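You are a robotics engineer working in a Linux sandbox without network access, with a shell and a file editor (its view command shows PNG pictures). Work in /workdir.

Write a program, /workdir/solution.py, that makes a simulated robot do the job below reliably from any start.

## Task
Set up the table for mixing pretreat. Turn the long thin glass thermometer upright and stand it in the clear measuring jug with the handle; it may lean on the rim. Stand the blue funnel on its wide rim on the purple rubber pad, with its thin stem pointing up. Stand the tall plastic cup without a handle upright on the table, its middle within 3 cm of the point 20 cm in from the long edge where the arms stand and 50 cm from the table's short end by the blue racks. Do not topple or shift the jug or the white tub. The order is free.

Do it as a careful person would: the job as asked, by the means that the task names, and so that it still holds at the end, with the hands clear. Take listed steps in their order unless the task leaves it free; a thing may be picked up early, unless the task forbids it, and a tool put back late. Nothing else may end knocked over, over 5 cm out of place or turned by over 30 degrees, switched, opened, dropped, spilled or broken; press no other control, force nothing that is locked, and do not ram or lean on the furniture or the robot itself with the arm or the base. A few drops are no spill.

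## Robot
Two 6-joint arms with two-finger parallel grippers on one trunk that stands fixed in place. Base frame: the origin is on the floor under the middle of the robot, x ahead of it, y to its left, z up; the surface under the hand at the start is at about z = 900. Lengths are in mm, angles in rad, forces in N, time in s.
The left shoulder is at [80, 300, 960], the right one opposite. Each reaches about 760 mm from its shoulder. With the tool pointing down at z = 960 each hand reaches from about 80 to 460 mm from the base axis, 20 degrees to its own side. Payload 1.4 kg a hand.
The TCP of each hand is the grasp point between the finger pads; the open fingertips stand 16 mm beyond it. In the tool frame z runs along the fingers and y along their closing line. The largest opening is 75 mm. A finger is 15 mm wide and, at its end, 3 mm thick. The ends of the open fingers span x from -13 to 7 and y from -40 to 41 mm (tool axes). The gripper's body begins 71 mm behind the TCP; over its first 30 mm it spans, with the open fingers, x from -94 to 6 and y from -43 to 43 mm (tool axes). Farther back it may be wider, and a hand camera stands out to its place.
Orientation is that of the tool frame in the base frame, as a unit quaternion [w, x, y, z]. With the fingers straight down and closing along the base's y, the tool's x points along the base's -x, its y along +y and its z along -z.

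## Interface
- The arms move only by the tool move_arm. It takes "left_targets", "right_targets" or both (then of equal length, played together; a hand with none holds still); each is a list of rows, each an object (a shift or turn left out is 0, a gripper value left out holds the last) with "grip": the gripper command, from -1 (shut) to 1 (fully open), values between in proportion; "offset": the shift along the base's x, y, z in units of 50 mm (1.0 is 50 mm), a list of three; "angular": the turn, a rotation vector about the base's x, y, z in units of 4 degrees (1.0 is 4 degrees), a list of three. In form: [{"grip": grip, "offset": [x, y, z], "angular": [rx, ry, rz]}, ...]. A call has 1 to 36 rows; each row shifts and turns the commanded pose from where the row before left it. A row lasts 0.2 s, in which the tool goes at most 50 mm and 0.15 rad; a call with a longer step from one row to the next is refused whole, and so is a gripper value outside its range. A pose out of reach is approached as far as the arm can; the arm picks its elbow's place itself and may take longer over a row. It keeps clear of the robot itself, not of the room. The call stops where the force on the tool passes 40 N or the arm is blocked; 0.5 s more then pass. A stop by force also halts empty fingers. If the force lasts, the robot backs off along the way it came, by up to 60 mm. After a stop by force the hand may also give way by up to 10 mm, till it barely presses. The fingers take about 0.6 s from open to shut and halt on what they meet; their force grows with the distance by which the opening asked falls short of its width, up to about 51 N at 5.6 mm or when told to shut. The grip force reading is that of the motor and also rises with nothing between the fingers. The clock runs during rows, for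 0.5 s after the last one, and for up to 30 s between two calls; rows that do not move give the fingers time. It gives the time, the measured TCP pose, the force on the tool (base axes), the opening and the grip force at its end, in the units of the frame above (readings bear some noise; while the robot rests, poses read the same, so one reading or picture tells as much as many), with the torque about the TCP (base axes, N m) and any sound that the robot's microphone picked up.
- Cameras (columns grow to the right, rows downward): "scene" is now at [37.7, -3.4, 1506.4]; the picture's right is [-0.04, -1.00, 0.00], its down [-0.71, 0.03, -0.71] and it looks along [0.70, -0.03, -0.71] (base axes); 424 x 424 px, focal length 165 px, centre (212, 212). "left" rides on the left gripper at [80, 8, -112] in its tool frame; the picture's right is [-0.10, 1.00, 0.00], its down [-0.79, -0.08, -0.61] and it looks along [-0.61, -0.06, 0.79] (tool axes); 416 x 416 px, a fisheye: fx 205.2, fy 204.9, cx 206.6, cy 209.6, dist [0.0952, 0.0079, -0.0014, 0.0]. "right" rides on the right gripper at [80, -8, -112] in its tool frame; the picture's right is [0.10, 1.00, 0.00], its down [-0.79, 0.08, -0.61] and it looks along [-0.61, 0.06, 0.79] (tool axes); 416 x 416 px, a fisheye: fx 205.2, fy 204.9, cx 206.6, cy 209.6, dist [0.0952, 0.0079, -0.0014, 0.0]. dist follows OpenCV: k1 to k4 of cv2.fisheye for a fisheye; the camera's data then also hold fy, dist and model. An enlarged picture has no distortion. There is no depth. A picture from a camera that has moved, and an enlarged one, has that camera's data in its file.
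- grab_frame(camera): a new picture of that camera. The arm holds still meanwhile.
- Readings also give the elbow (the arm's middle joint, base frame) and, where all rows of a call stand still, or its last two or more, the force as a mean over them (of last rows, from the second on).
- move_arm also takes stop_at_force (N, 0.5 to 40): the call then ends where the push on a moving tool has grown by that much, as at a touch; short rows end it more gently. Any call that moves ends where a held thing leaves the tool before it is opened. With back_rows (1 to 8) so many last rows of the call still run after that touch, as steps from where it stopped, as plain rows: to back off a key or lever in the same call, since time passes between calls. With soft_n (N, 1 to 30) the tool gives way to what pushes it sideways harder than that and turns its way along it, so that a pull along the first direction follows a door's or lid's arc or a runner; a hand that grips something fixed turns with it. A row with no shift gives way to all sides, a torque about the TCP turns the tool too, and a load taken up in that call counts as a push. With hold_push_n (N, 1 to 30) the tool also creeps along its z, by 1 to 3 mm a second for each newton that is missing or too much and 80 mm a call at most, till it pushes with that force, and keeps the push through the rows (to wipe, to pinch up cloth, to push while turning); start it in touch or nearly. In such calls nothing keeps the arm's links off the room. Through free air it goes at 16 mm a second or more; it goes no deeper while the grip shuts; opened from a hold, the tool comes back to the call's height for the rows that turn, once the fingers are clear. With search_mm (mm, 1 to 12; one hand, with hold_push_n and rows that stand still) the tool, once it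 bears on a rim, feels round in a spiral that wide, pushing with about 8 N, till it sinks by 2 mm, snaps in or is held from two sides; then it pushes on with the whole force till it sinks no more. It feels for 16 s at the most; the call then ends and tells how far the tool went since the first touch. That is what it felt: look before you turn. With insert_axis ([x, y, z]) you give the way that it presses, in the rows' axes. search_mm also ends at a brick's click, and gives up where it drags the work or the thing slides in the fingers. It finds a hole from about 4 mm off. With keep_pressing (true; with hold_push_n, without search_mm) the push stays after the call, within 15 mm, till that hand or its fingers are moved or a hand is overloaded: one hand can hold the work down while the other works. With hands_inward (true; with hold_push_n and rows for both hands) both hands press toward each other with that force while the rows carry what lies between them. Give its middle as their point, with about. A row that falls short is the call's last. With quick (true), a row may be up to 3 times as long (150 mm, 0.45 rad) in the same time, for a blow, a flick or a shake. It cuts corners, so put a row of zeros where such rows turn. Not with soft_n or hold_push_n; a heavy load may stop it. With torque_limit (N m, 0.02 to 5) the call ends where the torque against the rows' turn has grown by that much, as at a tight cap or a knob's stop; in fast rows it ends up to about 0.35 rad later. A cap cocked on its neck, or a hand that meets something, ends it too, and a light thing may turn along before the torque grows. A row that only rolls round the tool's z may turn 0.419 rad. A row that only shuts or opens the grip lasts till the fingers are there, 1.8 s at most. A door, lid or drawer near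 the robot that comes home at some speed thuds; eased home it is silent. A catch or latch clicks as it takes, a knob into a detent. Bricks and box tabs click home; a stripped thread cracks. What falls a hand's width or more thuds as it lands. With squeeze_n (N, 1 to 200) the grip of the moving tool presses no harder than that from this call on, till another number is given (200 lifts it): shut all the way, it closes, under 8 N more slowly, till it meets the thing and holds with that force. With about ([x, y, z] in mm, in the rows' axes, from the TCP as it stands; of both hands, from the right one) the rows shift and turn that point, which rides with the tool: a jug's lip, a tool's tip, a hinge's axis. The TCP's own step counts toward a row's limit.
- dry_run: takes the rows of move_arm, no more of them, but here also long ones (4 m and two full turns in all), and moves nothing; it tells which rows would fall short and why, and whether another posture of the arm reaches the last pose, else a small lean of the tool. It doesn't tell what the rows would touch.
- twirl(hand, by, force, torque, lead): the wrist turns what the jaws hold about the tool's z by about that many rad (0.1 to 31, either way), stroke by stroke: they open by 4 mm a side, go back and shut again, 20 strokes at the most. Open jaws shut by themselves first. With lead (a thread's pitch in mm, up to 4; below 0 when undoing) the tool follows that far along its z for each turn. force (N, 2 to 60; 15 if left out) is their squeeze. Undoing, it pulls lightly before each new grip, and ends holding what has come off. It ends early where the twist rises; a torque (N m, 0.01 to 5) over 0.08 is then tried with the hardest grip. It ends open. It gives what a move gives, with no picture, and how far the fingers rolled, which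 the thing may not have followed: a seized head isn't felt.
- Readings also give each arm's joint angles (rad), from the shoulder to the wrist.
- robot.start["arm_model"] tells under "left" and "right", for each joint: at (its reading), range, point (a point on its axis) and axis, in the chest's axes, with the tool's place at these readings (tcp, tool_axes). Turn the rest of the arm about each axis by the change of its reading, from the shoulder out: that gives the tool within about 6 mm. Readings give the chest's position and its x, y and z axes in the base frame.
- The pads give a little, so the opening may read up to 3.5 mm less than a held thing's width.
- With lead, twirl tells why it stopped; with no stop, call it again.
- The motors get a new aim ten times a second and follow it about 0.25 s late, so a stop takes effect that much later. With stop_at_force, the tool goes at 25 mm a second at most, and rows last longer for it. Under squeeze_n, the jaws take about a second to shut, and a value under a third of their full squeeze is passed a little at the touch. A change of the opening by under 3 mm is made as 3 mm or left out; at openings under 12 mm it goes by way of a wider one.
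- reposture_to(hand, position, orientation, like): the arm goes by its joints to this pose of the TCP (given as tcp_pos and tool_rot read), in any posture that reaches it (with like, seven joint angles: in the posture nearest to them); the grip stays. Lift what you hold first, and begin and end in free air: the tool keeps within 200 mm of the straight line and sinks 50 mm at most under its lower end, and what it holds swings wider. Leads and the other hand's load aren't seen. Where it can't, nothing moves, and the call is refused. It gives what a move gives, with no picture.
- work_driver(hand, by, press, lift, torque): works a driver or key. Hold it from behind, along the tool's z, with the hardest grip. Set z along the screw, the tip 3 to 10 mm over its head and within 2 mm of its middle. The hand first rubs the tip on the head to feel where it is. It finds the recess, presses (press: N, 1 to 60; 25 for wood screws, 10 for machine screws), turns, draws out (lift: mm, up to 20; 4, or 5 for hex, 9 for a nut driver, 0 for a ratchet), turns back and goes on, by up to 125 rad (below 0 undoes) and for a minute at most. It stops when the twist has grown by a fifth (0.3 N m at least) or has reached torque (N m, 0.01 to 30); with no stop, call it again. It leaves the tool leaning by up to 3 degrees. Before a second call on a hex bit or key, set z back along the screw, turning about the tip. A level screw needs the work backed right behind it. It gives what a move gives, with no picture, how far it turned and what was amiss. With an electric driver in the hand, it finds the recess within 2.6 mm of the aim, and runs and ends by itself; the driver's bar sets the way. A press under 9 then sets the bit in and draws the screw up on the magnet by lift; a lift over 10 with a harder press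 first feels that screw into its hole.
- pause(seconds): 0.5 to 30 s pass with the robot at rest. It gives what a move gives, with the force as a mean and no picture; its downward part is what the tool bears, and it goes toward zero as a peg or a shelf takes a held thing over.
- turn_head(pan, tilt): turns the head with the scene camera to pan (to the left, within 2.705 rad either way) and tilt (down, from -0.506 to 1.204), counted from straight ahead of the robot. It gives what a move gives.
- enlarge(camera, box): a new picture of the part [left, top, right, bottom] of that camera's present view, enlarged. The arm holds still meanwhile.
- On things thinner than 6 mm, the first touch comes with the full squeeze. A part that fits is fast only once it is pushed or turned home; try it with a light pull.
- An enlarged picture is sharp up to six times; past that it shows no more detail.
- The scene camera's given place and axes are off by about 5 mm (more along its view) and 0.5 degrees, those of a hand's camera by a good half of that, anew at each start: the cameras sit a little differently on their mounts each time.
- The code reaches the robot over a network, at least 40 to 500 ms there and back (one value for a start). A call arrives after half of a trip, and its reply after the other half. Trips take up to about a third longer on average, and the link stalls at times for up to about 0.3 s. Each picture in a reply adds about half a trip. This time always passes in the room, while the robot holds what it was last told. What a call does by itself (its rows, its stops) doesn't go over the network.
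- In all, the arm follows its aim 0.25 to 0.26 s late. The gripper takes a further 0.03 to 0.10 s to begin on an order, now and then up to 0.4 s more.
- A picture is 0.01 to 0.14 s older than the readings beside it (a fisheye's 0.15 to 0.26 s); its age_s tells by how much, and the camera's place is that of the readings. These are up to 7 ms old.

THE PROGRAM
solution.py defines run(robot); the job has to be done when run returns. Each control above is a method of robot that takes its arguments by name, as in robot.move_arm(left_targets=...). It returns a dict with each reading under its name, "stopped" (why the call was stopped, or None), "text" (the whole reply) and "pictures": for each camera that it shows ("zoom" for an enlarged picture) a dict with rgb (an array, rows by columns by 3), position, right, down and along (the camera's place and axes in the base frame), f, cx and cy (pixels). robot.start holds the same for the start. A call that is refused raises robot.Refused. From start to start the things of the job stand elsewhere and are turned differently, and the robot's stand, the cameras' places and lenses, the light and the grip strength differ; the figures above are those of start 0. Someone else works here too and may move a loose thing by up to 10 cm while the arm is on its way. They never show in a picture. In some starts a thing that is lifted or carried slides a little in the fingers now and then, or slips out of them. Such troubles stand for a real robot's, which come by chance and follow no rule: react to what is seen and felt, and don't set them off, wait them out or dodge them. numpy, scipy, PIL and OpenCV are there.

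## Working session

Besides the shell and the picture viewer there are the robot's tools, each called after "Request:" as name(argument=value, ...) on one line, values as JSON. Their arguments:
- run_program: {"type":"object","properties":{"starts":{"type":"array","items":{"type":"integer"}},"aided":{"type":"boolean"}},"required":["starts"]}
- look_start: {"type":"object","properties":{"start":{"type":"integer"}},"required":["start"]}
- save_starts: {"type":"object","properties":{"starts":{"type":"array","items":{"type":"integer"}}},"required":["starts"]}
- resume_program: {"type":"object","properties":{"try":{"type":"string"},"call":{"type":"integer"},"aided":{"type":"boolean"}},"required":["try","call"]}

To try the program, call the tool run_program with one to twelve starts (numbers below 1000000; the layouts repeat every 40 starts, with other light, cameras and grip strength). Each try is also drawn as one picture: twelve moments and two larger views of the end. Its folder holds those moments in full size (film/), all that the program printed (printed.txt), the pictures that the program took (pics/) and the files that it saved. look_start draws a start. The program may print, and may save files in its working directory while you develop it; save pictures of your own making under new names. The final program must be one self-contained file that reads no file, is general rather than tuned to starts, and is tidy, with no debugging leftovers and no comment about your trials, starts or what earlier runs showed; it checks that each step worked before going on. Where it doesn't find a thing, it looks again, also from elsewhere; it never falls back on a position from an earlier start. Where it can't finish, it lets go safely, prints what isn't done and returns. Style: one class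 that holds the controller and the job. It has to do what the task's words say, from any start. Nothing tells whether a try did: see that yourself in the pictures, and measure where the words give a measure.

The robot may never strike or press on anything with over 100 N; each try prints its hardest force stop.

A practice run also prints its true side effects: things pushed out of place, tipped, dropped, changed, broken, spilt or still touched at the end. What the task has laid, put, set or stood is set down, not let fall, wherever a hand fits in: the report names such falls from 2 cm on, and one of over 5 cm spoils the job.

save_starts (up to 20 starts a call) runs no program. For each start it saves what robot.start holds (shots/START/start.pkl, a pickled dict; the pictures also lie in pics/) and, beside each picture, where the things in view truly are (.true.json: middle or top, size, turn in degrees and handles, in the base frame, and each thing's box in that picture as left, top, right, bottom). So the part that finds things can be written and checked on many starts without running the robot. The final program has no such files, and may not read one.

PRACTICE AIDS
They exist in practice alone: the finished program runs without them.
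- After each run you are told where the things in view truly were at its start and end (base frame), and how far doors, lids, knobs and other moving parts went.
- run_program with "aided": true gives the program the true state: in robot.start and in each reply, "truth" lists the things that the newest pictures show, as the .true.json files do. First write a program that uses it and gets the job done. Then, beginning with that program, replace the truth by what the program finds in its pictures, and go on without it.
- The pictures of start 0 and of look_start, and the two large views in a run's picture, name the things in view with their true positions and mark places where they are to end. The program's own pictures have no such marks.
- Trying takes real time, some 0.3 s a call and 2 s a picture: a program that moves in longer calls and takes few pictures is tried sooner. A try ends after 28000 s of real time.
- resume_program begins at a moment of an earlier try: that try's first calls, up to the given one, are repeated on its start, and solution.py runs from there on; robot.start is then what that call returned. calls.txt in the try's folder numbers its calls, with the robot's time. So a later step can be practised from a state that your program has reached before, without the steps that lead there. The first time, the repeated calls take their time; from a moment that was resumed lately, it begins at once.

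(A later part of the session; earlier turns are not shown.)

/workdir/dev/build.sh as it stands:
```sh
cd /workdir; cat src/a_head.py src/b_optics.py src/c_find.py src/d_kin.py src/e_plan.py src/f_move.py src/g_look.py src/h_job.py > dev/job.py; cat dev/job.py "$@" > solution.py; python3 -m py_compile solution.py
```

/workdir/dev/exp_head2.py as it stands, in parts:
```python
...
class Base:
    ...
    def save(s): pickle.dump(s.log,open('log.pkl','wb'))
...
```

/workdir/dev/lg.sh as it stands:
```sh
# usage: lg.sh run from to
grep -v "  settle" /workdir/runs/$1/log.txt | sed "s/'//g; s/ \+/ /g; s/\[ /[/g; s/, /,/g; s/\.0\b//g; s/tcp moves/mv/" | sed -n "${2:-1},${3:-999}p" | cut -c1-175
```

```bash
cd /workdir && for s in 0 3 17 20; do echo == $s; grep -A13 "raised" runs/066_start$s/log.txt | sed "s/'//g; s/ \+/ /g" | grep -v "RECOVER\|jug at\|PRINT Moving the rod: the therm" | cut -c1-150; done; grep -B8 -A4 "left the tool" runs/066_start0/log.txt | sed "s/'//g; s/ \+/ /g" | cut -c1-170
```

```text
== 0
#86 184s raised by 40.0
#90 203s now TRUE [336.0, -309.0, 938.0] y89.0 t11 z[918.0, 959.0]
#94 217s rod [-27.7 -1. 6.4] [-12.3 -1.9] [yellow] end-jug [ 40. 7.7 166.3] way [-28.7 -3. ] mid [ 604. -330.3 1210. ] TRUE [646.0, -327.0, 1254.0
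#96 217s swing 46 TRUE [646.0, -327.0, 1254.0] y-179.0 t138 z[1151.0, 1358.0]
#96 217s LAY SWUNG
#101 240s settle [ 381.7 -244.1 931.6] err [-0.3 0.4 -0.2] calls 2
#104 246s touch True [ 381.7 -244.1 917.6] err [ 1.1 1.3 -0.7] calls 3
#107 251s settle [ 377.2 -244. 958.2] err [-1.8 0.3 -2.8] calls 1
#107 251s laid True
#112 256s SURVEY {pad: [499, 300, 912, -85, 53, 0], rod: [382, -15, 905, -1, -100, 0], funnel: [505, 298, 912], cup: [512, -3, 900], jug: [608, -334, 
#112 256s MAKE rod right cost 0.3 tilt 90 [205. 0. 11.5] to [ 607.6 -333.9 900. 0. 0. 1. ]
== 3
#60 121s raised by 32.0
#64 144s now TRUE [458.0, 112.0, 928.0] y-134.0 t3 z[916.0, 940.0]
#68 156s rod [0. 0. 0.] [0. 0.] [] end-jug [ 3.2 2.7 177.8] way [-6.5 5.2] mid [ 355.4 -208.5 1227.3] TRUE [364.0, -244.0, 1238.0
#70 156s swing 32 TRUE [364.0, -244.0, 1238.0] y124.0 t125 z[1112.0, 1364.0]
#70 156s LAY SWUNG
#75 174s settle [450.9 30.7 930.1] err [1.8 0.9 2.2] calls 2
#77 179s touch True [450.9 30.7 916.1] err [2.4 0.5 3.1] calls 2
#80 184s settle [449. 32.3 961.3] err [-0.4 1.3 -5.7] calls 1
#80 184s laid True
#86 194s SURVEY {pad: [426, 327, 912, 37, 93, 0], rod: [639, 133, 905, -87, -50, 0], funnel: [426, 327, 912], cup: [670, 311, 900], jug: [362, -219, 9
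#86 194s MAKE rod left cost 2.6 tilt 82 [255. -1.6 11.4] to [ 361.9 -219. 900. 0. 0. 1. ]
== 17
#207 459s raised by 32.0
#210 469s now TRUE [392.0, -305.0, 932.0] y89.0 t4 z[916.0, 948.0]
#214 483s rod [0. 0. 0.] [0. 0.] [] end-jug [ 0.2 -3.9 185. ] way [-8.7 0.3] mid [ 687.6 -330.7 1234.4] TRUE [718.0, -330.0, 1247.0
#216 483s swing 37 TRUE [718.0, -330.0, 1247.0] y173.0 t125 z[1120.0, 1373.0]
#216 483s LAY SWUNG
#221 504s settle [ 429.6 -284.2 930.4] err [-0.5 -0.5 -0.2] calls 2
#224 510s touch True [ 429.6 -284.2 916.4] err [ 3.7 -1. -0.3] calls 3
#227 515s settle [ 432. -286.1 959.4] err [ 0.4 -0.5 -1.8] calls 1
#227 515s laid True
#232 523s SURVEY {pad: [640, 200, 912, 10, 99, 0], rod: [436, -490, 905, 0, 100, 0], funnel: [637, 199, 912], cup: [561, -156, 900], jug: [702, -328, 
#232 523s MAKE rod right cost 0.9 tilt 90 [205. 0. 11.5] to [ 702.4 -328.3 900. 0. 0. 1. ]
== 20
#63 116s raised by 32.0
#66 125s now TRUE [461.0, -134.0, 936.0] y120.0 t5 z[917.0, 955.0]
#70 138s rod [0. 0. 0.] [0. 0.] [] end-jug [ -0.7 2.5 178.6] way [-8.3 -0.6] mid [ 502.3 -443.8 1228.1] TRUE [532.0, -458.0, 1242.0
#72 138s swing 33 TRUE [532.0, -458.0, 1242.0] y160.0 t126 z[1116.0, 1367.0]
#72 138s LAY SWUNG
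#77 157s settle [501.1 -82.2 930.4] err [ 0.9 -0.2 -1.2] calls 2
#79 161s touch True [501.1 -82.2 916.4] err [3.3 0.6 0.6] calls 2
#82 165s settle [498. -83.3 959.3] err [ 1. 0.7 -2.7] calls 1
#82 165s laid True
#88 176s SURVEY {pad: [430, 204, 912, 37, 93, 0], rod: [662, -221, 905, -72, 69, 0], funnel: [430, 211, 912], cup: [714, 122, 900], jug: [516, -446, 9
#88 176s MAKE rod right cost 2.0 tilt 82 [230. 1.6 11.4] to [ 515.8 -445.6 900. 0. 0. 1. ]
#115 266s sight [ 0.3 1.8 -2.1 1.2 1.6 -1. ] [1.1 0.3] [yellow] [52.] tcp moves [-1.4 -0.9 -1. ] TRUE [378.0, -167.0, 905.0] y-91.0 t0 z[900.0, 911.0]
#116 268s settle [ 370.5 -222.3 956.5] err [-0.3 0.3 0.1] calls 1
#117 268s sight [ 0.3 1.8 -2. 1.2 1.6 -1.1] [ 0.9 -0.8] [yellow] [53.] tcp moves [-0.2 -0. -0.1] TRUE [378.0, -167.0, 905.0] y-91.0 t0 z[900.0, 911.0]
#118 271s settle [ 381.1 -220.6 930.5] err [ 0.2 0.2 -0. ] calls 1
#121 277s touch True [ 381.1 -220.6 916.5] err [ 0.6 -0.4 -1.6] calls 3
#122 277s sight [ 0.3 1.7 -2.3 1.4 1.3 -1.7] [ 1.3 -0. ] [] [58.] tcp moves [-0.7 -0. -0.1] TRUE [378.0, -167.0, 905.0] y-91.0 t0 z[900.0, 911.0]
#123 281s shut w 9.9 28.9
#124 283s settle [ 370.7 -223.5 946.5] err [-0.3 -0.2 -2.1] calls 1
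PRINT Moving the rod: the right arm stopped: stopped in row 1 (right hand): the held thing left the tool; the commanded pose is now the measured one
#125 285s RECOVER stopped in row 1 (right hand): the held thing left the tool; the commanded pose is now the measured one []
#128 289s settle [ 361.3 -226.7 987.2] err [-0.9 0.3 -1.4] calls 1
#133 295s SURVEY {pad: [499, 300, 912, -85, 53, 0], rod: [371, -20, 905, -2, -100, 0], funnel: [505, 298, 912], cup: [512, -3, 900], jug: [608, -334, 900], tub: [966, 171
#133 295s MAKE rod right cost 1.0 tilt 90 [255. 0. 11.5] to [ 607.6 -333.9 900. 0. 0. 1. ]
#136 304s sight [ 0.3 1.6 -1.8 1. 1.5 -0.9] [ 1.3 -0. ] [yellow] [56.] tcp moves [-1.8 -0.5 -1.2] TRUE [367.0, -172.0, 906.0] y-91.0 t0 z[900.0, 911.0]
```

```bash
cd /workdir && export OMP_NUM_THREADS=1 && sh dev/build.sh && cp solution.py clean_067.py && ls -l dev/stuck | tail -12; ls /tmp/*.txt | head -20; (time python3 dev/t56.py 0 1200 > /tmp/mc67.txt) 2>&1 | grep real; grep -c ok /tmp/mc67.txt; grep FAIL /tmp/mc67.txt
```

```text
total 280
-rw-r--r-- 1 agent agent 39839 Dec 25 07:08 1017.pkl
-rw-r--r-- 1 agent agent 39950 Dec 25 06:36 252.pkl
-rw-r--r-- 1 agent agent 39894 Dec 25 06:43 395.pkl
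-rw-r--r-- 1 agent agent 39898 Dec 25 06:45 455.pkl
-rw-r--r-- 1 agent agent 39894 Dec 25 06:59 795.pkl
-rw-r--r-- 1 agent agent 39843 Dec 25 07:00 844.pkl
-rw-r--r-- 1 agent agent 40006 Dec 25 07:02 895.pkl
/tmp/a.txt
/tmp/a38.txt
/tmp/b.txt
/tmp/b38.txt
/tmp/t63.txt
Still running in the background as job /tmp/bash_jobs.1000/f56c7215bb89 (pid 17368).
```

```bash
cd /workdir; wc -l /tmp/mc67.txt; grep FAIL /tmp/mc67.txt; sleep 560; wc -l /tmp/mc67.txt
```

```text
427 /tmp/mc67.txt
252 FAIL 23s rl* fr MOVED-r cl STUCK
395 FAIL 20s fr* fl MOVED-r cl STUCK
665 /tmp/mc67.txt
```

```bash
cd /workdir && for i in $(seq 55); do [ -f /tmp/bash_jobs.1000/f56c7215bb89/rc ] && break; sleep 10; done; wc -l /tmp/mc67.txt; grep FAIL /tmp/mc67.txt
```

```text
1200 /tmp/mc67.txt
252 FAIL 23s rl* fr MOVED-r cl STUCK
395 FAIL 20s fr* fl MOVED-r cl STUCK
455 FAIL 5s swf fr rr* rr MOVED-c swc swc swc STUCK
795 FAIL 24s swc fr* SLIP-f fl MOVED-r cl STUCK
844 FAIL 3s SLIP-f fl rr MOVED-c swc STUCK
895 FAIL 13s swc swf rr* rr MOVED-f cl STUCK
1017 FAIL 17s swc swc swc SLIP-r MOVED-c swc swc swc cl* fl STUCK
```

```bash
cd /workdir && cmp solution.py clean_067.py && grep -c "Traced\|Spy" solution.py; rm -rf src_bak_067; cp -r src src_bak_067
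```

```text
0
```

Request:
run_program(starts=[6024,6025,6026,6027,6028,6029,6030,6031,6032,6033,6034,6035])

```text
start 6024: the program ran to its end; ended at 347 s after 188 calls; force stops 0; side effects: none; picture: runs/067_start6024/film.png
truly, at the start (base frame, mm): lab thermometer middle [463.0, 9.0, 905.0], turned 77.0 degrees; measuring jug middle [662.0, -335.0, 972.0], turned -20.0 degrees; funnel middle [645.0, -52.0, 962.0], turned 96.0 degrees; rubber pad middle [619.0, 329.0, 906.0], turned -60.0 degrees; plastic cup middle [797.0, 325.0, 970.0], turned -170.0 degrees; white table far end top [780.0, -20.0, 900.0], turned 0.0 degrees; white ink tub middle [874.0, -20.0, 954.0], turned -131.0 degrees; sleeve hoop middle [527.0, -604.0, 989.0], turned -16.0 degrees; sleeve hoop middle [543.0, -610.0, 974.0], turned 0.0 degrees
truly, at the end (base frame, mm): lab thermometer middle [606.0, -294.0, 1052.0], turned 143.0 degrees; measuring jug middle [662.0, -335.0, 972.0], turned -20.0 degrees; funnel middle [611.0, 326.0, 974.0], turned 131.0 degrees; rubber pad middle [619.0, 329.0, 906.0], turned -60.0 degrees; plastic cup middle [611.0, -1.0, 970.0], turned -127.0 degrees; white table far end top [780.0, -20.0, 900.0], turned 0.0 degrees; white ink tub middle [874.0, -20.0, 954.0], turned -131.0 degrees
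truly, parts that move: second cuff lock turns from 0 (shut) to 100 (open) degrees: -1 at the start, -1 to -1 on the way, -1 at the end
Moving the rod: the right hand does not see the rod where it was
The table is set.

start 6025: the program ran to its end; ended at 291 s after 161 calls; force stops 0; side effects: none; picture: runs/067_start6025/film.png
truly, at the start (base frame, mm): lab thermometer middle [440.0, 57.0, 905.0], turned -119.0 degrees; measuring jug middle [614.0, -260.0, 972.0], turned 88.0 degrees; funnel middle [751.0, -17.0, 962.0], turned 68.0 degrees; rubber pad middle [562.0, 292.0, 906.0], turned -126.0 degrees; plastic cup middle [766.0, 395.0, 970.0], turned -133.0 degrees; white table far end top [680.0, -20.0, 900.0], turned 0.0 degrees; white ink tub middle [936.0, 2.0, 954.0], turned 94.0 degrees; sleeve hoop middle [427.0, -604.0, 989.0], turned -16.0 degrees; sleeve hoop middle [443.0, -610.0, 974.0], turned 0.0 degrees; bar clamp middle [322.0, -804.0, 791.0], turned 0.0 degrees; sleeve platen middle [473.0, -809.0, 941.0], turned 0.0 degrees
truly, at the end (base frame, mm): lab thermometer middle [576.0, -312.0, 1053.0], turned -134.0 degrees; measuring jug middle [614.0, -260.0, 972.0], turned 88.0 degrees; funnel middle [549.0, 296.0, 974.0], turned 102.0 degrees; rubber pad middle [562.0, 292.0, 906.0], turned -126.0 degrees; plastic cup middle [498.0, -1.0, 970.0], turned -127.0 degrees; white table far end top [680.0, -20.0, 900.0], turned 0.0 degrees; white ink tub middle [936.0, 2.0, 954.0], turned 94.0 degrees; sleeve hoop middle [427.0, -604.0, 989.0], turned -16.0 degrees; bar clamp middle [322.0, -804.0, 791.0], turned 0.0 degrees; sleeve hoop middle [443.0, -610.0, 974.0], turned 0.0 degrees
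truly, parts that move: second cuff lock turns from 0 (shut) to 100 (open) degrees: -1 at the start, -1 to -1 on the way, -1 at the end
The table is set.

start 6026: the program ran to its end; ended at 469 s after 245 calls; force stops 0; side effects: none; picture: runs/067_start6026/film.png
truly, at the start (base frame, mm): lab thermometer middle [478.0, 28.0, 905.0], turned 107.0 degrees; measuring jug middle [492.0, -340.0, 972.0], turned -122.0 degrees; funnel middle [683.0, -75.0, 962.0], turned -106.0 degrees; rubber pad middle [627.0, 180.0, 906.0], turned 128.0 degrees; plastic cup middle [831.0, 288.0, 970.0], turned -80.0 degrees; white table far end top [780.0, -120.0, 900.0], turned 0.0 degrees; white ink tub middle [932.0, -11.0, 954.0], turned -90.0 degrees
truly, at the end (base frame, mm): lab thermometer middle [499.0, -276.0, 1053.0], turned 82.0 degrees; measuring jug middle [492.0, -340.0, 972.0], turned -122.0 degrees; funnel middle [627.0, 165.0, 974.0], turned -85.0 degrees; rubber pad middle [627.0, 180.0, 906.0], turned 128.0 degrees; plastic cup middle [601.0, -93.0, 970.0], turned -115.0 degrees; white ink tub middle [932.0, -11.0, 954.0], turned -90.0 degrees
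Drawing the cup nearer: the left hand does not see the cup where it was
The table is set.

start 6027: the program ran to its end; ended at 223 s after 116 calls; force stops 0; side effects: none; picture: runs/067_start6027/film.png
truly, at the start (base frame, mm): lab thermometer middle [421.0, -19.0, 905.0], turned 50.0 degrees; measuring jug middle [398.0, -258.0, 972.0], turned -100.0 degrees; funnel middle [666.0, -100.0, 962.0], turned -111.0 degrees; rubber pad middle [417.0, 231.0, 906.0], turned -67.0 degrees; plastic cup middle [625.0, 302.0, 970.0], turned -130.0 degrees; white table far end top [680.0, -20.0, 900.0], turned 0.0 degrees; white ink tub middle [783.0, 144.0, 954.0], turned 77.0 degrees; sleeve hoop middle [427.0, -604.0, 989.0], turned -16.0 degrees; sleeve hoop middle [443.0, -610.0, 974.0], turned 0.0 degrees; bar clamp middle [322.0, -804.0, 791.0], turned 0.0 degrees; sleeve platen middle [473.0, -809.0, 941.0], turned 0.0 degrees
truly, at the end (base frame, mm): lab thermometer middle [397.0, -188.0, 1053.0], turned 99.0 degrees; measuring jug middle [398.0, -258.0, 972.0], turned -100.0 degrees; funnel middle [415.0, 228.0, 974.0], turned -61.0 degrees; rubber pad middle [417.0, 231.0, 906.0], turned -67.0 degrees; plastic cup middle [501.0, -11.0, 970.0], turned -161.0 degrees; white ink tub middle [783.0, 144.0, 954.0], turned 77.0 degrees; sleeve hoop middle [427.0, -604.0, 989.0], turned -16.0 degrees; bar clamp middle [322.0, -804.0, 791.0], turned 0.0 degrees; sleeve hoop middle [443.0, -610.0, 974.0], turned 0.0 degrees
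The table is set.

start 6028: the program ran to its end; ended at 319 s after 192 calls; force stops 0; side effects: none; picture: runs/067_start6028/film.png
truly, at the start (base frame, mm): lab thermometer middle [491.0, -91.0, 905.0], turned 48.0 degrees; measuring jug middle [668.0, -318.0, 972.0], turned 7.0 degrees; funnel middle [796.0, -84.0, 962.0], turned 141.0 degrees; rubber pad middle [566.0, 330.0, 906.0], turned 177.0 degrees; plastic cup middle [708.0, 95.0, 970.0], turned -114.0 degrees; white table far end top [730.0, -70.0, 900.0], turned 0.0 degrees; white ink tub middle [916.0, 133.0, 954.0], turned -178.0 degrees; sleeve hoop middle [477.0, -654.0, 989.0], turned -16.0 degrees; sleeve hoop middle [493.0, -660.0, 974.0], turned 0.0 degrees
truly, at the end (base frame, mm): lab thermometer middle [608.0, -324.0, 1024.0], turned -167.0 degrees; measuring jug middle [668.0, -318.0, 972.0], turned 7.0 degrees; funnel middle [556.0, 319.0, 974.0], turned -142.0 degrees; rubber pad middle [566.0, 330.0, 906.0], turned 177.0 degrees; plastic cup middle [552.0, -64.0, 970.0], turned -144.0 degrees; white table far end top [730.0, -70.0, 900.0], turned 0.0 degrees; white ink tub middle [916.0, 133.0, 954.0], turned -178.0 degrees; sleeve hoop middle [477.0, -654.0, 989.0], turned -16.0 degrees
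truly, parts that move: second cuff lock turns from 0 (shut) to 100 (open) degrees: -1 at the start, -1 to -1 on the way, -1 at the end
Moving the rod: the right hand does not see the rod where it was
The table is set.

start 6029: the program ran to its end; ended at 285 s after 164 calls; force stops 0; side effects: none; picture: runs/067_start6029/film.png
truly, at the start (base frame, mm): lab thermometer middle [537.0, 73.0, 905.0], turned -38.0 degrees; measuring jug middle [561.0, -325.0, 972.0], turned 147.0 degrees; funnel middle [770.0, 162.0, 962.0], turned -102.0 degrees; rubber pad middle [563.0, 322.0, 906.0], turned -37.0 degrees; plastic cup middle [772.0, 317.0, 970.0], turned 156.0 degrees; white table far end top [830.0, -70.0, 900.0], turned 0.0 degrees; white ink tub middle [966.0, 225.0, 954.0], turned 160.0 degrees
truly, at the end (base frame, mm): lab thermometer middle [522.0, -335.0, 1053.0], turned -177.0 degrees; measuring jug middle [561.0, -325.0, 972.0], turned 147.0 degrees; funnel middle [562.0, 305.0, 974.0], turned -102.0 degrees; rubber pad middle [563.0, 322.0, 906.0], turned -37.0 degrees; plastic cup middle [656.0, -57.0, 970.0], turned 127.0 degrees; white table far end top [830.0, -70.0, 900.0], turned 0.0 degrees; white ink tub middle [966.0, 225.0, 954.0], turned 160.0 degrees
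The table is set.

start 6030: the program ran to its end; ended at 274 s after 161 calls; force stops 0; side effects: none; picture: runs/067_start6030/film.png
truly, at the start (base frame, mm): lab thermometer middle [511.0, 102.0, 905.0], turned 157.0 degrees; measuring jug middle [578.0, -228.0, 972.0], turned 166.0 degrees; funnel middle [746.0, 26.0, 962.0], turned 1.0 degrees; rubber pad middle [587.0, 327.0, 906.0], turned 92.0 degrees; plastic cup middle [758.0, 364.0, 970.0], turned 134.0 degrees; white table far end top [780.0, -20.0, 900.0], turned 0.0 degrees; white ink tub middle [938.0, -3.0, 954.0], turned 79.0 degrees; sleeve hoop middle [527.0, -604.0, 989.0], turned -16.0 degrees; sleeve hoop middle [543.0, -610.0, 974.0], turned 0.0 degrees
truly, at the end (base frame, mm): lab thermometer middle [541.0, -235.0, 1053.0], turned -170.0 degrees; measuring jug middle [578.0, -228.0, 972.0], turned 166.0 degrees; funnel middle [598.0, 329.0, 974.0], turned 36.0 degrees; rubber pad middle [587.0, 327.0, 906.0], turned 92.0 degrees; plastic cup middle [606.0, -7.0, 970.0], turned 148.0 degrees; white ink tub middle [938.0, -3.0, 954.0], turned 79.0 degrees
The table is set.

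start 6031: the program ran to its end; ended at 192 s after 118 calls; force stops 0; side effects: none; picture: runs/067_start6031/film.png
truly, at the start (base frame, mm): lab thermometer middle [417.0, -101.0, 905.0], turned 152.0 degrees; measuring jug middle [498.0, -327.0, 972.0], turned -51.0 degrees; funnel middle [672.0, 65.0, 962.0], turned -166.0 degrees; rubber pad middle [366.0, 274.0, 906.0], turned 174.0 degrees; plastic cup middle [652.0, 266.0, 970.0], turned 61.0 degrees; white table far end top [680.0, -120.0, 900.0], turned 0.0 degrees; white ink tub middle [854.0, 178.0, 954.0], turned 160.0 degrees; sleeve hoop middle [427.0, -704.0, 989.0], turned -16.0 degrees; sleeve hoop middle [443.0, -710.0, 974.0], turned 0.0 degrees
truly, at the end (base frame, mm): lab thermometer middle [437.0, -315.0, 1053.0], turned -176.0 degrees; measuring jug middle [498.0, -327.0, 972.0], turned -51.0 degrees; funnel middle [363.0, 271.0, 974.0], turned -149.0 degrees; rubber pad middle [366.0, 274.0, 906.0], turned 174.0 degrees; plastic cup middle [504.0, -90.0, 970.0], turned 29.0 degrees; white ink tub middle [854.0, 178.0, 954.0], turned 160.0 degrees; sleeve hoop middle [427.0, -704.0, 989.0], turned -16.0 degrees; sleeve hoop middle [443.0, -710.0, 974.0], turned 0.0 degrees
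The table is set.

start 6032: the program ran to its end; ended at 255 s after 140 calls; force stops 0; side effects: none; picture: runs/067_start6032/film.png
truly, at the start (base frame, mm): lab thermometer middle [477.0, -117.0, 905.0], turned -154.0 degrees; measuring jug middle [502.0, -343.0, 972.0], turned 130.0 degrees; funnel middle [566.0, 90.0, 962.0], turned -25.0 degrees; rubber pad middle [524.0, 304.0, 906.0], turned 66.0 degrees; plastic cup middle [672.0, 267.0, 970.0], turned -103.0 degrees; white table far end top [730.0, -120.0, 900.0], turned 0.0 degrees; white ink tub middle [869.0, -5.0, 954.0], turned 67.0 degrees
truly, at the end (base frame, mm): lab thermometer middle [474.0, -318.0, 1053.0], turned 134.0 degrees; measuring jug middle [502.0, -343.0, 972.0], turned 130.0 degrees; funnel middle [534.0, 297.0, 974.0], turned 0.0 degrees; rubber pad middle [524.0, 304.0, 906.0], turned 66.0 degrees; plastic cup middle [553.0, -103.0, 970.0], turned -148.0 degrees; white ink tub middle [869.0, -5.0, 954.0], turned 67.0 degrees; sleeve hoop middle [477.0, -704.0, 989.0], turned -16.0 degrees
The table is set.

start 6033: the program ran to its end; ended at 276 s after 155 calls; force stops 0; side effects: none; picture: runs/067_start6033/film.png
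truly, at the start (base frame, mm): lab thermometer middle [446.0, -18.0, 905.0], turned -116.0 degrees; measuring jug middle [617.0, -300.0, 972.0], turned 121.0 degrees; funnel middle [663.0, 77.0, 962.0], turned -82.0 degrees; rubber pad middle [571.0, 267.0, 906.0], turned 87.0 degrees; plastic cup middle [772.0, 386.0, 970.0], turned -39.0 degrees; white table far end top [730.0, -20.0, 900.0], turned 0.0 degrees; white ink tub middle [994.0, 124.0, 954.0], turned 84.0 degrees; sleeve hoop middle [477.0, -604.0, 989.0], turned -16.0 degrees; sleeve hoop middle [493.0, -610.0, 974.0], turned 0.0 degrees
truly, at the end (base frame, mm): lab thermometer middle [573.0, -313.0, 1053.0], turned -176.0 degrees; measuring jug middle [616.0, -301.0, 972.0], turned 121.0 degrees; funnel middle [573.0, 251.0, 974.0], turned -57.0 degrees; rubber pad middle [571.0, 267.0, 906.0], turned 87.0 degrees; plastic cup middle [552.0, -5.0, 970.0], turned -38.0 degrees; white table far end top [730.0, -20.0, 900.0], turned 0.0 degrees; white ink tub middle [994.0, 124.0, 954.0], turned 84.0 degrees; bar clamp middle [372.0, -804.0, 791.0], turned 0.0 degrees; sleeve hoop middle [477.0, -604.0, 989.0], turned -16.0 degrees
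truly, parts that move: second cuff lock turns from 0 (shut) to 100 (open) degrees: -1 at the start, -1 to -1 on the way, -1 at the end
The table is set.

start 6034: the program ran to its end; ended at 274 s after 134 calls; force stops 0; side effects: none; picture: runs/067_start6034/film.png
truly, at the start (base frame, mm): lab thermometer middle [400.0, -70.0, 905.0], turned 154.0 degrees; measuring jug middle [519.0, -311.0, 972.0], turned -174.0 degrees; funnel middle [672.0, 13.0, 962.0], turned -178.0 degrees; rubber pad middle [549.0, 186.0, 906.0], turned -40.0 degrees; plastic cup middle [625.0, 337.0, 970.0], turned -13.0 degrees; white table far end top [680.0, -70.0, 900.0], turned 0.0 degrees; white ink tub middle [880.0, -6.0, 954.0], turned -91.0 degrees; sleeve hoop middle [427.0, -654.0, 989.0], turned -16.0 degrees; sleeve hoop middle [443.0, -660.0, 974.0], turned 0.0 degrees; bar clamp middle [322.0, -854.0, 791.0], turned 0.0 degrees
truly, at the end (base frame, mm): lab thermometer middle [482.0, -312.0, 1053.0], turned -169.0 degrees; measuring jug middle [519.0, -311.0, 972.0], turned -174.0 degrees; funnel middle [535.0, 180.0, 974.0], turned -169.0 degrees; rubber pad middle [549.0, 186.0, 906.0], turned -40.0 degrees; plastic cup middle [503.0, -51.0, 970.0], turned -55.0 degrees; white table far end top [680.0, -70.0, 900.0], turned 0.0 degrees; white ink tub middle [880.0, -6.0, 954.0], turned -91.0 degrees; sleeve hoop middle [427.0, -654.0, 989.0], turned -16.0 degrees; sleeve hoop middle [443.0, -660.0, 974.0], turned 0.0 degrees; bar clamp middle [322.0, -854.0, 791.0], turned 0.0 degrees
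Moving the rod: the right hand does not see the rod where it was
The table is set.

start 6035: the program ran to its end; ended at 340 s after 189 calls; force stops 0; side effects: none; picture: runs/067_start6035/film.png
truly, at the start (base frame, mm): lab thermometer middle [586.0, -98.0, 905.0], turned 108.0 degrees; measuring jug middle [412.0, -348.0, 972.0], turned 172.0 degrees; funnel middle [737.0, -86.0, 962.0], turned 168.0 degrees; rubber pad middle [565.0, 282.0, 906.0], turned 166.0 degrees; plastic cup middle [726.0, 118.0, 970.0], turned 87.0 degrees; white table far end top [680.0, -120.0, 900.0], turned 0.0 degrees; white ink tub middle [902.0, -142.0, 954.0], turned 30.0 degrees; sleeve hoop middle [427.0, -704.0, 989.0], turned -16.0 degrees; sleeve hoop middle [443.0, -710.0, 974.0], turned 0.0 degrees
truly, at the end (base frame, mm): lab thermometer middle [375.0, -351.0, 1053.0], turned -177.0 degrees; measuring jug middle [412.0, -348.0, 972.0], turned 172.0 degrees; funnel middle [558.0, 267.0, 974.0], turned -142.0 degrees; rubber pad middle [565.0, 282.0, 906.0], turned 166.0 degrees; plastic cup middle [515.0, -108.0, 970.0], turned 67.0 degrees; white ink tub middle [902.0, -142.0, 954.0], turned 30.0 degrees; sleeve hoop middle [427.0, -704.0, 989.0], turned -16.0 degrees; sleeve hoop middle [443.0, -710.0, 974.0], turned 0.0 degrees
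Moving the rod: the right hand does not see the rod where it was
The table is set.
```

Request:
run_program(starts=[6036,6037,6038,6039,6040,6041,6042,6043,6044,6045,6046,6047])

```text
start 6036: the program ran to its end; ended at 242 s after 122 calls; force stops 0; side effects: none; picture: runs/068_start6036/film.png
truly, at the start (base frame, mm): lab thermometer middle [483.0, -96.0, 905.0], turned -68.0 degrees; measuring jug middle [513.0, -383.0, 972.0], turned 175.0 degrees; funnel middle [702.0, 38.0, 962.0], turned 162.0 degrees; rubber pad middle [457.0, 188.0, 906.0], turned -31.0 degrees; plastic cup middle [668.0, 191.0, 970.0], turned 16.0 degrees; white table far end top [730.0, -170.0, 900.0], turned 0.0 degrees; white ink tub middle [876.0, -84.0, 954.0], turned -3.0 degrees
truly, at the end (base frame, mm): lab thermometer middle [491.0, -348.0, 1053.0], turned 139.0 degrees; measuring jug middle [513.0, -383.0, 972.0], turned 175.0 degrees; funnel middle [450.0, 186.0, 974.0], turned 162.0 degrees; rubber pad middle [457.0, 188.0, 906.0], turned -31.0 degrees; plastic cup middle [558.0, -150.0, 970.0], turned 2.0 degrees; white table far end top [730.0, -170.0, 900.0], turned 0.0 degrees; white ink tub middle [876.0, -84.0, 954.0], turned -3.0 degrees
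The table is set.

start 6037: the program ran to its end; ended at 613 s after 349 calls; force stops 0; side effects: none; picture: runs/068_start6037/film.png
truly, at the start (base frame, mm): lab thermometer middle [516.0, 0.0, 905.0], turned -148.0 degrees; measuring jug middle [574.0, -373.0, 972.0], turned 119.0 degrees; funnel middle [765.0, 2.0, 962.0], turned -178.0 degrees; rubber pad middle [505.0, 199.0, 906.0], turned 43.0 degrees; plastic cup middle [786.0, 141.0, 970.0], turned -7.0 degrees; white table far end top [780.0, -220.0, 900.0], turned 0.0 degrees; white ink tub middle [952.0, -15.0, 954.0], turned 54.0 degrees
truly, at the end (base frame, mm): lab thermometer middle [530.0, -386.0, 1053.0], turned -178.0 degrees; measuring jug middle [574.0, -373.0, 972.0], turned 119.0 degrees; funnel middle [490.0, 189.0, 974.0], turned -144.0 degrees; rubber pad middle [505.0, 199.0, 906.0], turned 43.0 degrees; plastic cup middle [599.0, -199.0, 970.0], turned -67.0 degrees; white table far end top [780.0, -220.0, 900.0], turned 0.0 degrees; white ink tub middle [952.0, -15.0, 954.0], turned 54.0 degrees
Moving the funnel: the right arm stopped: stopped in row 9 (right hand): the held thing left the tool; the commanded pose is now the measured one
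Moving the funnel: the left arm stopped: stopped in row 5 (left hand): the held thing left the tool; the commanded pose is now the measured one
Moving the cup: the right hand does not see the cup where it was
The table is set.

start 6038: the program ran to its end; ended at 269 s after 144 calls; force stops 0; side effects: none; picture: runs/068_start6038/film.png
truly, at the start (base frame, mm): lab thermometer middle [465.0, -130.0, 905.0], turned -136.0 degrees; measuring jug middle [623.0, -346.0, 972.0], turned -87.0 degrees; funnel middle [672.0, -58.0, 962.0], turned -76.0 degrees; rubber pad middle [473.0, 273.0, 906.0], turned -75.0 degrees; plastic cup middle [719.0, 194.0, 970.0], turned 91.0 degrees; white ink tub middle [889.0, -4.0, 954.0], turned -144.0 degrees; sleeve hoop middle [427.0, -654.0, 989.0], turned -16.0 degrees; sleeve hoop middle [443.0, -660.0, 974.0], turned 0.0 degrees; bar clamp middle [322.0, -854.0, 791.0], turned 0.0 degrees
truly, at the end (base frame, mm): lab thermometer middle [585.0, -294.0, 1053.0], turned 133.0 degrees; measuring jug middle [623.0, -346.0, 972.0], turned -87.0 degrees; funnel middle [482.0, 263.0, 974.0], turned -51.0 degrees; rubber pad middle [473.0, 273.0, 906.0], turned -75.0 degrees; plastic cup middle [503.0, -46.0, 970.0], turned 67.0 degrees; white table far end top [680.0, -70.0, 900.0], turned 0.0 degrees; white ink tub middle [889.0, -4.0, 954.0], turned -144.0 degrees; sleeve hoop middle [427.0, -654.0, 989.0], turned -16.0 degrees; sleeve hoop middle [443.0, -660.0, 974.0], turned 0.0 degrees; bar clamp middle [322.0, -854.0, 791.0], turned 0.0 degrees
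truly, parts that move: second cuff lock turns from 0 (shut) to 100 (open) degrees: -1 at the start, -1 to -1 on the way, -1 at the end
Moving the rod: the right hand does not see the rod where it was
The table is set.

start 6039: the program ran to its end; ended at 258 s after 147 calls; force stops 0; side effects: none; picture: runs/068_start6039/film.png
truly, at the start (base frame, mm): lab thermometer middle [426.0, -34.0, 905.0], turned -38.0 degrees; measuring jug middle [482.0, -283.0, 972.0], turned -77.0 degrees; funnel middle [673.0, -111.0, 962.0], turned -177.0 degrees; rubber pad middle [443.0, 251.0, 906.0], turned 5.0 degrees; plastic cup middle [680.0, 265.0, 970.0], turned -134.0 degrees; white table far end top [680.0, -20.0, 900.0], turned 0.0 degrees; white ink tub middle [931.0, -19.0, 954.0], turned -146.0 degrees; sleeve hoop middle [427.0, -604.0, 989.0], turned -16.0 degrees; sleeve hoop middle [443.0, -610.0, 974.0], turned 0.0 degrees; bar clamp middle [322.0, -804.0, 791.0], turned 0.0 degrees; sleeve platen middle [473.0, -809.0, 941.0], turned 0.0 degrees
truly, at the end (base frame, mm): lab thermometer middle [442.0, -232.0, 1053.0], turned 133.0 degrees; measuring jug middle [482.0, -283.0, 972.0], turned -77.0 degrees; funnel middle [447.0, 233.0, 974.0], turned -115.0 degrees; rubber pad middle [443.0, 251.0, 906.0], turned 5.0 degrees; plastic cup middle [506.0, -13.0, 970.0], turned -159.0 degrees; white table far end top [680.0, -20.0, 900.0], turned 0.0 degrees; white ink tub middle [931.0, -19.0, 954.0], turned -146.0 degrees; sleeve hoop middle [427.0, -604.0, 989.0], turned -16.0 degrees; bar clamp middle [322.0, -804.0, 791.0], turned 0.0 degrees; sleeve hoop middle [443.0, -610.0, 974.0], turned 0.0 degrees
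The table is set.

start 6040: the program ran to its end; ended at 196 s after 114 calls; force stops 0; side effects: none; picture: runs/068_start6040/film.png
truly, at the start (base frame, mm): lab thermometer middle [449.0, -94.0, 905.0], turned -45.0 degrees; measuring jug middle [621.0, -336.0, 972.0], turned -3.0 degrees; funnel middle [686.0, -15.0, 962.0], turned -116.0 degrees; rubber pad middle [500.0, 301.0, 906.0], turned 146.0 degrees; plastic cup middle [677.0, 376.0, 970.0], turned -126.0 degrees; white table far end top [680.0, -20.0, 900.0], turned 0.0 degrees; white ink tub middle [963.0, 170.0, 954.0], turned -148.0 degrees; sleeve hoop middle [427.0, -604.0, 989.0], turned -16.0 degrees; sleeve hoop middle [443.0, -610.0, 974.0], turned 0.0 degrees; bar clamp middle [322.0, -804.0, 791.0], turned 0.0 degrees; sleeve platen middle [473.0, -809.0, 941.0], turned 0.0 degrees
truly, at the end (base frame, mm): lab thermometer middle [543.0, -332.0, 1051.0], turned 172.0 degrees; measuring jug middle [621.0, -336.0, 972.0], turned -3.0 degrees; funnel middle [503.0, 286.0, 974.0], turned -76.0 degrees; rubber pad middle [500.0, 301.0, 906.0], turned 146.0 degrees; plastic cup middle [507.0, -4.0, 970.0], turned -161.0 degrees; white table far end top [680.0, -20.0, 900.0], turned 0.0 degrees; white ink tub middle [963.0, 170.0, 954.0], turned -148.0 degrees; sleeve hoop middle [427.0, -604.0, 989.0], turned -16.0 degrees; bar clamp middle [322.0, -804.0, 791.0], turned 0.0 degrees; sleeve hoop middle [443.0, -610.0, 974.0], turned 0.0 degrees
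truly, parts that move: second cuff lock turns from 0 (shut) to 100 (open) degrees: -1 at the start, -1 to -1 on the way, -1 at the end
The table is set.

start 6041: the program ran to its end; ended at 251 s after 122 calls; force stops 0; side effects: none; picture: runs/068_start6041/film.png
truly, at the start (base frame, mm): lab thermometer middle [433.0, -57.0, 905.0], turned -91.0 degrees; measuring jug middle [575.0, -323.0, 972.0], turned -55.0 degrees; funnel middle [743.0, 10.0, 962.0], turned 103.0 degrees; rubber pad middle [491.0, 287.0, 906.0], turned -82.0 degrees; plastic cup middle [678.0, 287.0, 970.0], turned 92.0 degrees; white table far end top [780.0, -120.0, 900.0], turned 0.0 degrees; white ink tub middle [951.0, 19.0, 954.0], turned 156.0 degrees
truly, at the end (base frame, mm): lab thermometer middle [516.0, -311.0, 1053.0], turned -176.0 degrees; measuring jug middle [575.0, -323.0, 972.0], turned -55.0 degrees; funnel middle [484.0, 293.0, 974.0], turned 128.0 degrees; rubber pad middle [491.0, 287.0, 906.0], turned -82.0 degrees; plastic cup middle [603.0, -106.0, 970.0], turned 59.0 degrees; white table far end top [780.0, -120.0, 900.0], turned 0.0 degrees; white ink tub middle [951.0, 19.0, 954.0], turned 156.0 degrees
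The table is set.

start 6042: the program ran to its end; ended at 552 s after 292 calls; force stops 0; side effects: none; picture: runs/068_start6042/film.png
truly, at the start (base frame, mm): lab thermometer middle [666.0, -251.0, 905.0], turned 178.0 degrees; measuring jug middle [452.0, -507.0, 972.0], turned -53.0 degrees; funnel middle [681.0, -100.0, 962.0], turned 97.0 degrees; rubber pad middle [541.0, 85.0, 906.0], turned 104.0 degrees; plastic cup middle [815.0, 185.0, 970.0], turned 56.0 degrees; white table far end top [680.0, -220.0, 900.0], turned 0.0 degrees; white ink tub middle [920.0, -127.0, 954.0], turned 86.0 degrees; sleeve hoop middle [427.0, -804.0, 989.0], turned -16.0 degrees; sleeve hoop middle [443.0, -810.0, 974.0], turned 0.0 degrees
truly, at the end (base frame, mm): lab thermometer middle [443.0, -533.0, 1028.0], turned -98.0 degrees; measuring jug middle [452.0, -507.0, 972.0], turned -53.0 degrees; funnel middle [537.0, 86.0, 974.0], turned 142.0 degrees; rubber pad middle [541.0, 85.0, 906.0], turned 104.0 degrees; plastic cup middle [505.0, -203.0, 970.0], turned -5.0 degrees; white table far end top [680.0, -220.0, 900.0], turned 0.0 degrees; white ink tub middle [920.0, -127.0, 954.0], turned 86.0 degrees
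Moving the rod: the right hand does not see the rod where it was
The table is set.

start 6043: the program ran to its end; ended at 211 s after 119 calls; force stops 0; side effects: none; picture: runs/068_start6043/film.png
truly, at the start (base frame, mm): lab thermometer middle [425.0, 23.0, 905.0], turned 78.0 degrees; measuring jug middle [374.0, -219.0, 972.0], turned 7.0 degrees; funnel middle [583.0, 103.0, 962.0], turned 93.0 degrees; rubber pad middle [425.0, 329.0, 906.0], turned -111.0 degrees; plastic cup middle [669.0, 311.0, 970.0], turned -103.0 degrees; white table far end top [680.0, 80.0, 900.0], turned 0.0 degrees; white ink tub middle [803.0, 178.0, 954.0], turned 50.0 degrees; sleeve hoop middle [427.0, -504.0, 989.0], turned -16.0 degrees; sleeve hoop middle [443.0, -510.0, 974.0], turned 0.0 degrees; bar clamp middle [322.0, -704.0, 791.0], turned 0.0 degrees; sleeve platen middle [473.0, -709.0, 941.0], turned 0.0 degrees; clamp jaw middle [259.0, -704.0, 774.0], slid to 0.5 (shut 0.0, open -105.0)
truly, at the end (base frame, mm): lab thermometer middle [325.0, -183.0, 1053.0], turned 133.0 degrees; measuring jug middle [375.0, -219.0, 972.0], turned 7.0 degrees; funnel middle [421.0, 334.0, 974.0], turned 118.0 degrees; rubber pad middle [425.0, 329.0, 906.0], turned -111.0 degrees; plastic cup middle [512.0, 86.0, 970.0], turned -133.0 degrees; white table far end top [680.0, 80.0, 900.0], turned 0.0 degrees; white ink tub middle [803.0, 178.0, 954.0], turned 50.0 degrees; bar clamp middle [322.0, -704.0, 791.0], turned 0.0 degrees; sleeve hoop middle [427.0, -504.0, 989.0], turned -16.0 degrees; sleeve hoop middle [443.0, -510.0, 974.0], turned 0.0 degrees
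truly, parts that move: clamp jaw slides from 0 (shut) to -105 (open) mm: 0.5 at the start, 0.5 to 0.5 on the way, 0.5 at the end
The table is set.

start 6044: the program ran to its end; ended at 226 s after 138 calls; force stops 0; side effects: none; picture: runs/068_start6044/film.png
truly, at the start (base frame, mm): lab thermometer middle [401.0, 24.0, 905.0], turned -41.0 degrees; measuring jug middle [418.0, -301.0, 972.0], turned 174.0 degrees; funnel middle [724.0, 66.0, 962.0], turned -31.0 degrees; rubber pad middle [550.0, 225.0, 906.0], turned -104.0 degrees; plastic cup middle [717.0, 353.0, 970.0], turned -21.0 degrees; white table far end top [680.0, -20.0, 900.0], turned 0.0 degrees; white ink tub middle [800.0, 221.0, 954.0], turned 170.0 degrees; sleeve hoop middle [427.0, -604.0, 989.0], turned -16.0 degrees; sleeve hoop middle [443.0, -610.0, 974.0], turned 0.0 degrees; bar clamp middle [322.0, -804.0, 791.0], turned 0.0 degrees; sleeve platen middle [473.0, -809.0, 941.0], turned 0.0 degrees
truly, at the end (base frame, mm): lab thermometer middle [400.0, -342.0, 1053.0], turned -112.0 degrees; measuring jug middle [418.0, -301.0, 972.0], turned 174.0 degrees; funnel middle [558.0, 216.0, 974.0], turned -26.0 degrees; rubber pad middle [550.0, 225.0, 906.0], turned -104.0 degrees; plastic cup middle [517.0, -7.0, 970.0], turned -50.0 degrees; white table far end top [680.0, -20.0, 900.0], turned 0.0 degrees; white ink tub middle [800.0, 221.0, 954.0], turned 170.0 degrees; sleeve hoop middle [427.0, -604.0, 989.0], turned -16.0 degrees; sleeve hoop middle [443.0, -610.0, 974.0], turned 0.0 degrees; bar clamp middle [322.0, -804.0, 791.0], turned 0.0 degrees
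Moving the funnel: the left arm stopped: stopped in row 7 (left hand): the held thing left the tool; the commanded pose is now the measured one
The table is set.

start 6045: the program ran to its end; ended at 319 s after 148 calls; force stops 0; side effects: none; picture: runs/068_start6045/film.png
truly, at the start (base frame, mm): lab thermometer middle [418.0, -108.0, 905.0], turned 126.0 degrees; measuring jug middle [482.0, -472.0, 972.0], turned -61.0 degrees; funnel middle [616.0, -36.0, 962.0], turned 59.0 degrees; rubber pad middle [471.0, 150.0, 906.0], turned -93.0 degrees; plastic cup middle [651.0, 136.0, 970.0], turned -76.0 degrees; white table far end top [730.0, -270.0, 900.0], turned 0.0 degrees; white ink tub middle [823.0, 131.0, 954.0], turned -24.0 degrees
truly, at the end (base frame, mm): lab thermometer middle [434.0, -423.0, 1053.0], turned 144.0 degrees; measuring jug middle [482.0, -472.0, 972.0], turned -61.0 degrees; funnel middle [475.0, 162.0, 974.0], turned 80.0 degrees; rubber pad middle [471.0, 150.0, 906.0], turned -93.0 degrees; plastic cup middle [552.0, -252.0, 970.0], turned -120.0 degrees; white ink tub middle [823.0, 131.0, 954.0], turned -24.0 degrees
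The table is set.

start 6046: the program ran to its end; ended at 270 s after 147 calls; force stops 0; side effects: none; picture: runs/068_start6046/film.png
truly, at the start (base frame, mm): lab thermometer middle [596.0, -27.0, 905.0], turned 74.0 degrees; measuring jug middle [588.0, -383.0, 972.0], turned 30.0 degrees; funnel middle [749.0, -37.0, 962.0], turned -91.0 degrees; rubber pad middle [523.0, 258.0, 906.0], turned -151.0 degrees; plastic cup middle [692.0, 328.0, 970.0], turned -132.0 degrees; white table far end top [830.0, -70.0, 900.0], turned 0.0 degrees; white ink tub middle [991.0, 206.0, 954.0], turned 52.0 degrees; sleeve hoop middle [577.0, -654.0, 989.0], turned -16.0 degrees; sleeve hoop middle [593.0, -660.0, 974.0], turned 0.0 degrees
truly, at the end (base frame, mm): lab thermometer middle [577.0, -339.0, 1053.0], turned 80.0 degrees; measuring jug middle [588.0, -383.0, 972.0], turned 30.0 degrees; funnel middle [526.0, 244.0, 974.0], turned -71.0 degrees; rubber pad middle [523.0, 258.0, 906.0], turned -151.0 degrees; plastic cup middle [665.0, -50.0, 970.0], turned -153.0 degrees; white ink tub middle [991.0, 206.0, 954.0], turned 52.0 degrees
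The table is set.

start 6047: the program ran to its end; ended at 268 s after 137 calls; force stops 0; side effects: none; picture: runs/068_start6047/film.png
truly, at the start (base frame, mm): lab thermometer middle [446.0, 36.0, 905.0], turned 100.0 degrees; measuring jug middle [455.0, -291.0, 972.0], turned 15.0 degrees; funnel middle [656.0, -71.0, 962.0], turned 132.0 degrees; rubber pad middle [453.0, 295.0, 906.0], turned -178.0 degrees; plastic cup middle [612.0, 260.0, 970.0], turned -65.0 degrees; white table far end top [730.0, 30.0, 900.0], turned 0.0 degrees; white ink tub middle [846.0, 202.0, 954.0], turned -139.0 degrees; sleeve hoop middle [477.0, -554.0, 989.0], turned -16.0 degrees; sleeve hoop middle [493.0, -560.0, 974.0], turned 0.0 degrees; bar clamp middle [372.0, -754.0, 791.0], turned 0.0 degrees; clamp jaw middle [309.0, -754.0, 774.0], slid to 0.5 (shut 0.0, open -105.0); clamp trigger middle [237.0, -754.0, 691.0], turned to -0.0 degrees (shut 0.0, open 24.0); sleeve platen middle [523.0, -759.0, 941.0], turned 0.0 degrees
truly, at the end (base frame, mm): lab thermometer middle [493.0, -297.0, 1052.0], turned -9.0 degrees; measuring jug middle [455.0, -291.0, 972.0], turned 15.0 degrees; funnel middle [442.0, 295.0, 974.0], turned 167.0 degrees; rubber pad middle [453.0, 295.0, 906.0], turned -179.0 degrees; plastic cup middle [550.0, 42.0, 970.0], turned -92.0 degrees; white table far end top [730.0, 30.0, 900.0], turned 0.0 degrees; white ink tub middle [846.0, 202.0, 954.0], turned -139.0 degrees; bar clamp middle [372.0, -754.0, 791.0], turned 0.0 degrees; sleeve hoop middle [477.0, -554.0, 989.0], turned -16.0 degrees
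truly, parts that move: clamp jaw slides from 0 (shut) to -105 (open) mm: 0.5 at the start, 0.5 to 0.5 on the way, 0.5 at the end; clamp trigger turns from 0 (shut) to 24 (open) degrees: -0 at the start, -0 to -0 on the way, -0 at the end; second cuff lock turns from 0 (shut) to 100 (open) degrees: -1 at the start, -1 to -1 on the way, -1 at the end
The table is set.
```

```bash
cd /workdir && ls runs/068_start6037/film | tail -4; python3 - <<'EOF'
from PIL import Image
import glob,os
W=Image.new('RGB',(1500,1000))
for k,r in enumerate(['068_start6037','068_start6042','068_start6044','067_start6028','068_start6047','068_start6039']):
    fs=sorted(glob.glob('runs/%s/film/*.png'%r)); fs=[f for f in fs if 'scene' in f] or fs
    im=Image.open(fs[-1]); w,h=im.size
    W.paste(im.crop((int(w*.17),int(h*.17),int(w*.9),int(h*.78))).resize((500,420),Image.LANCZOS),(k%3*500,k//3*420))
W.crop((0,0,1500,840)).save('dev/vend.png')
EOF
```

```text
08_339s.png
09_400s.png
10_551s.png
11_613s.png
```

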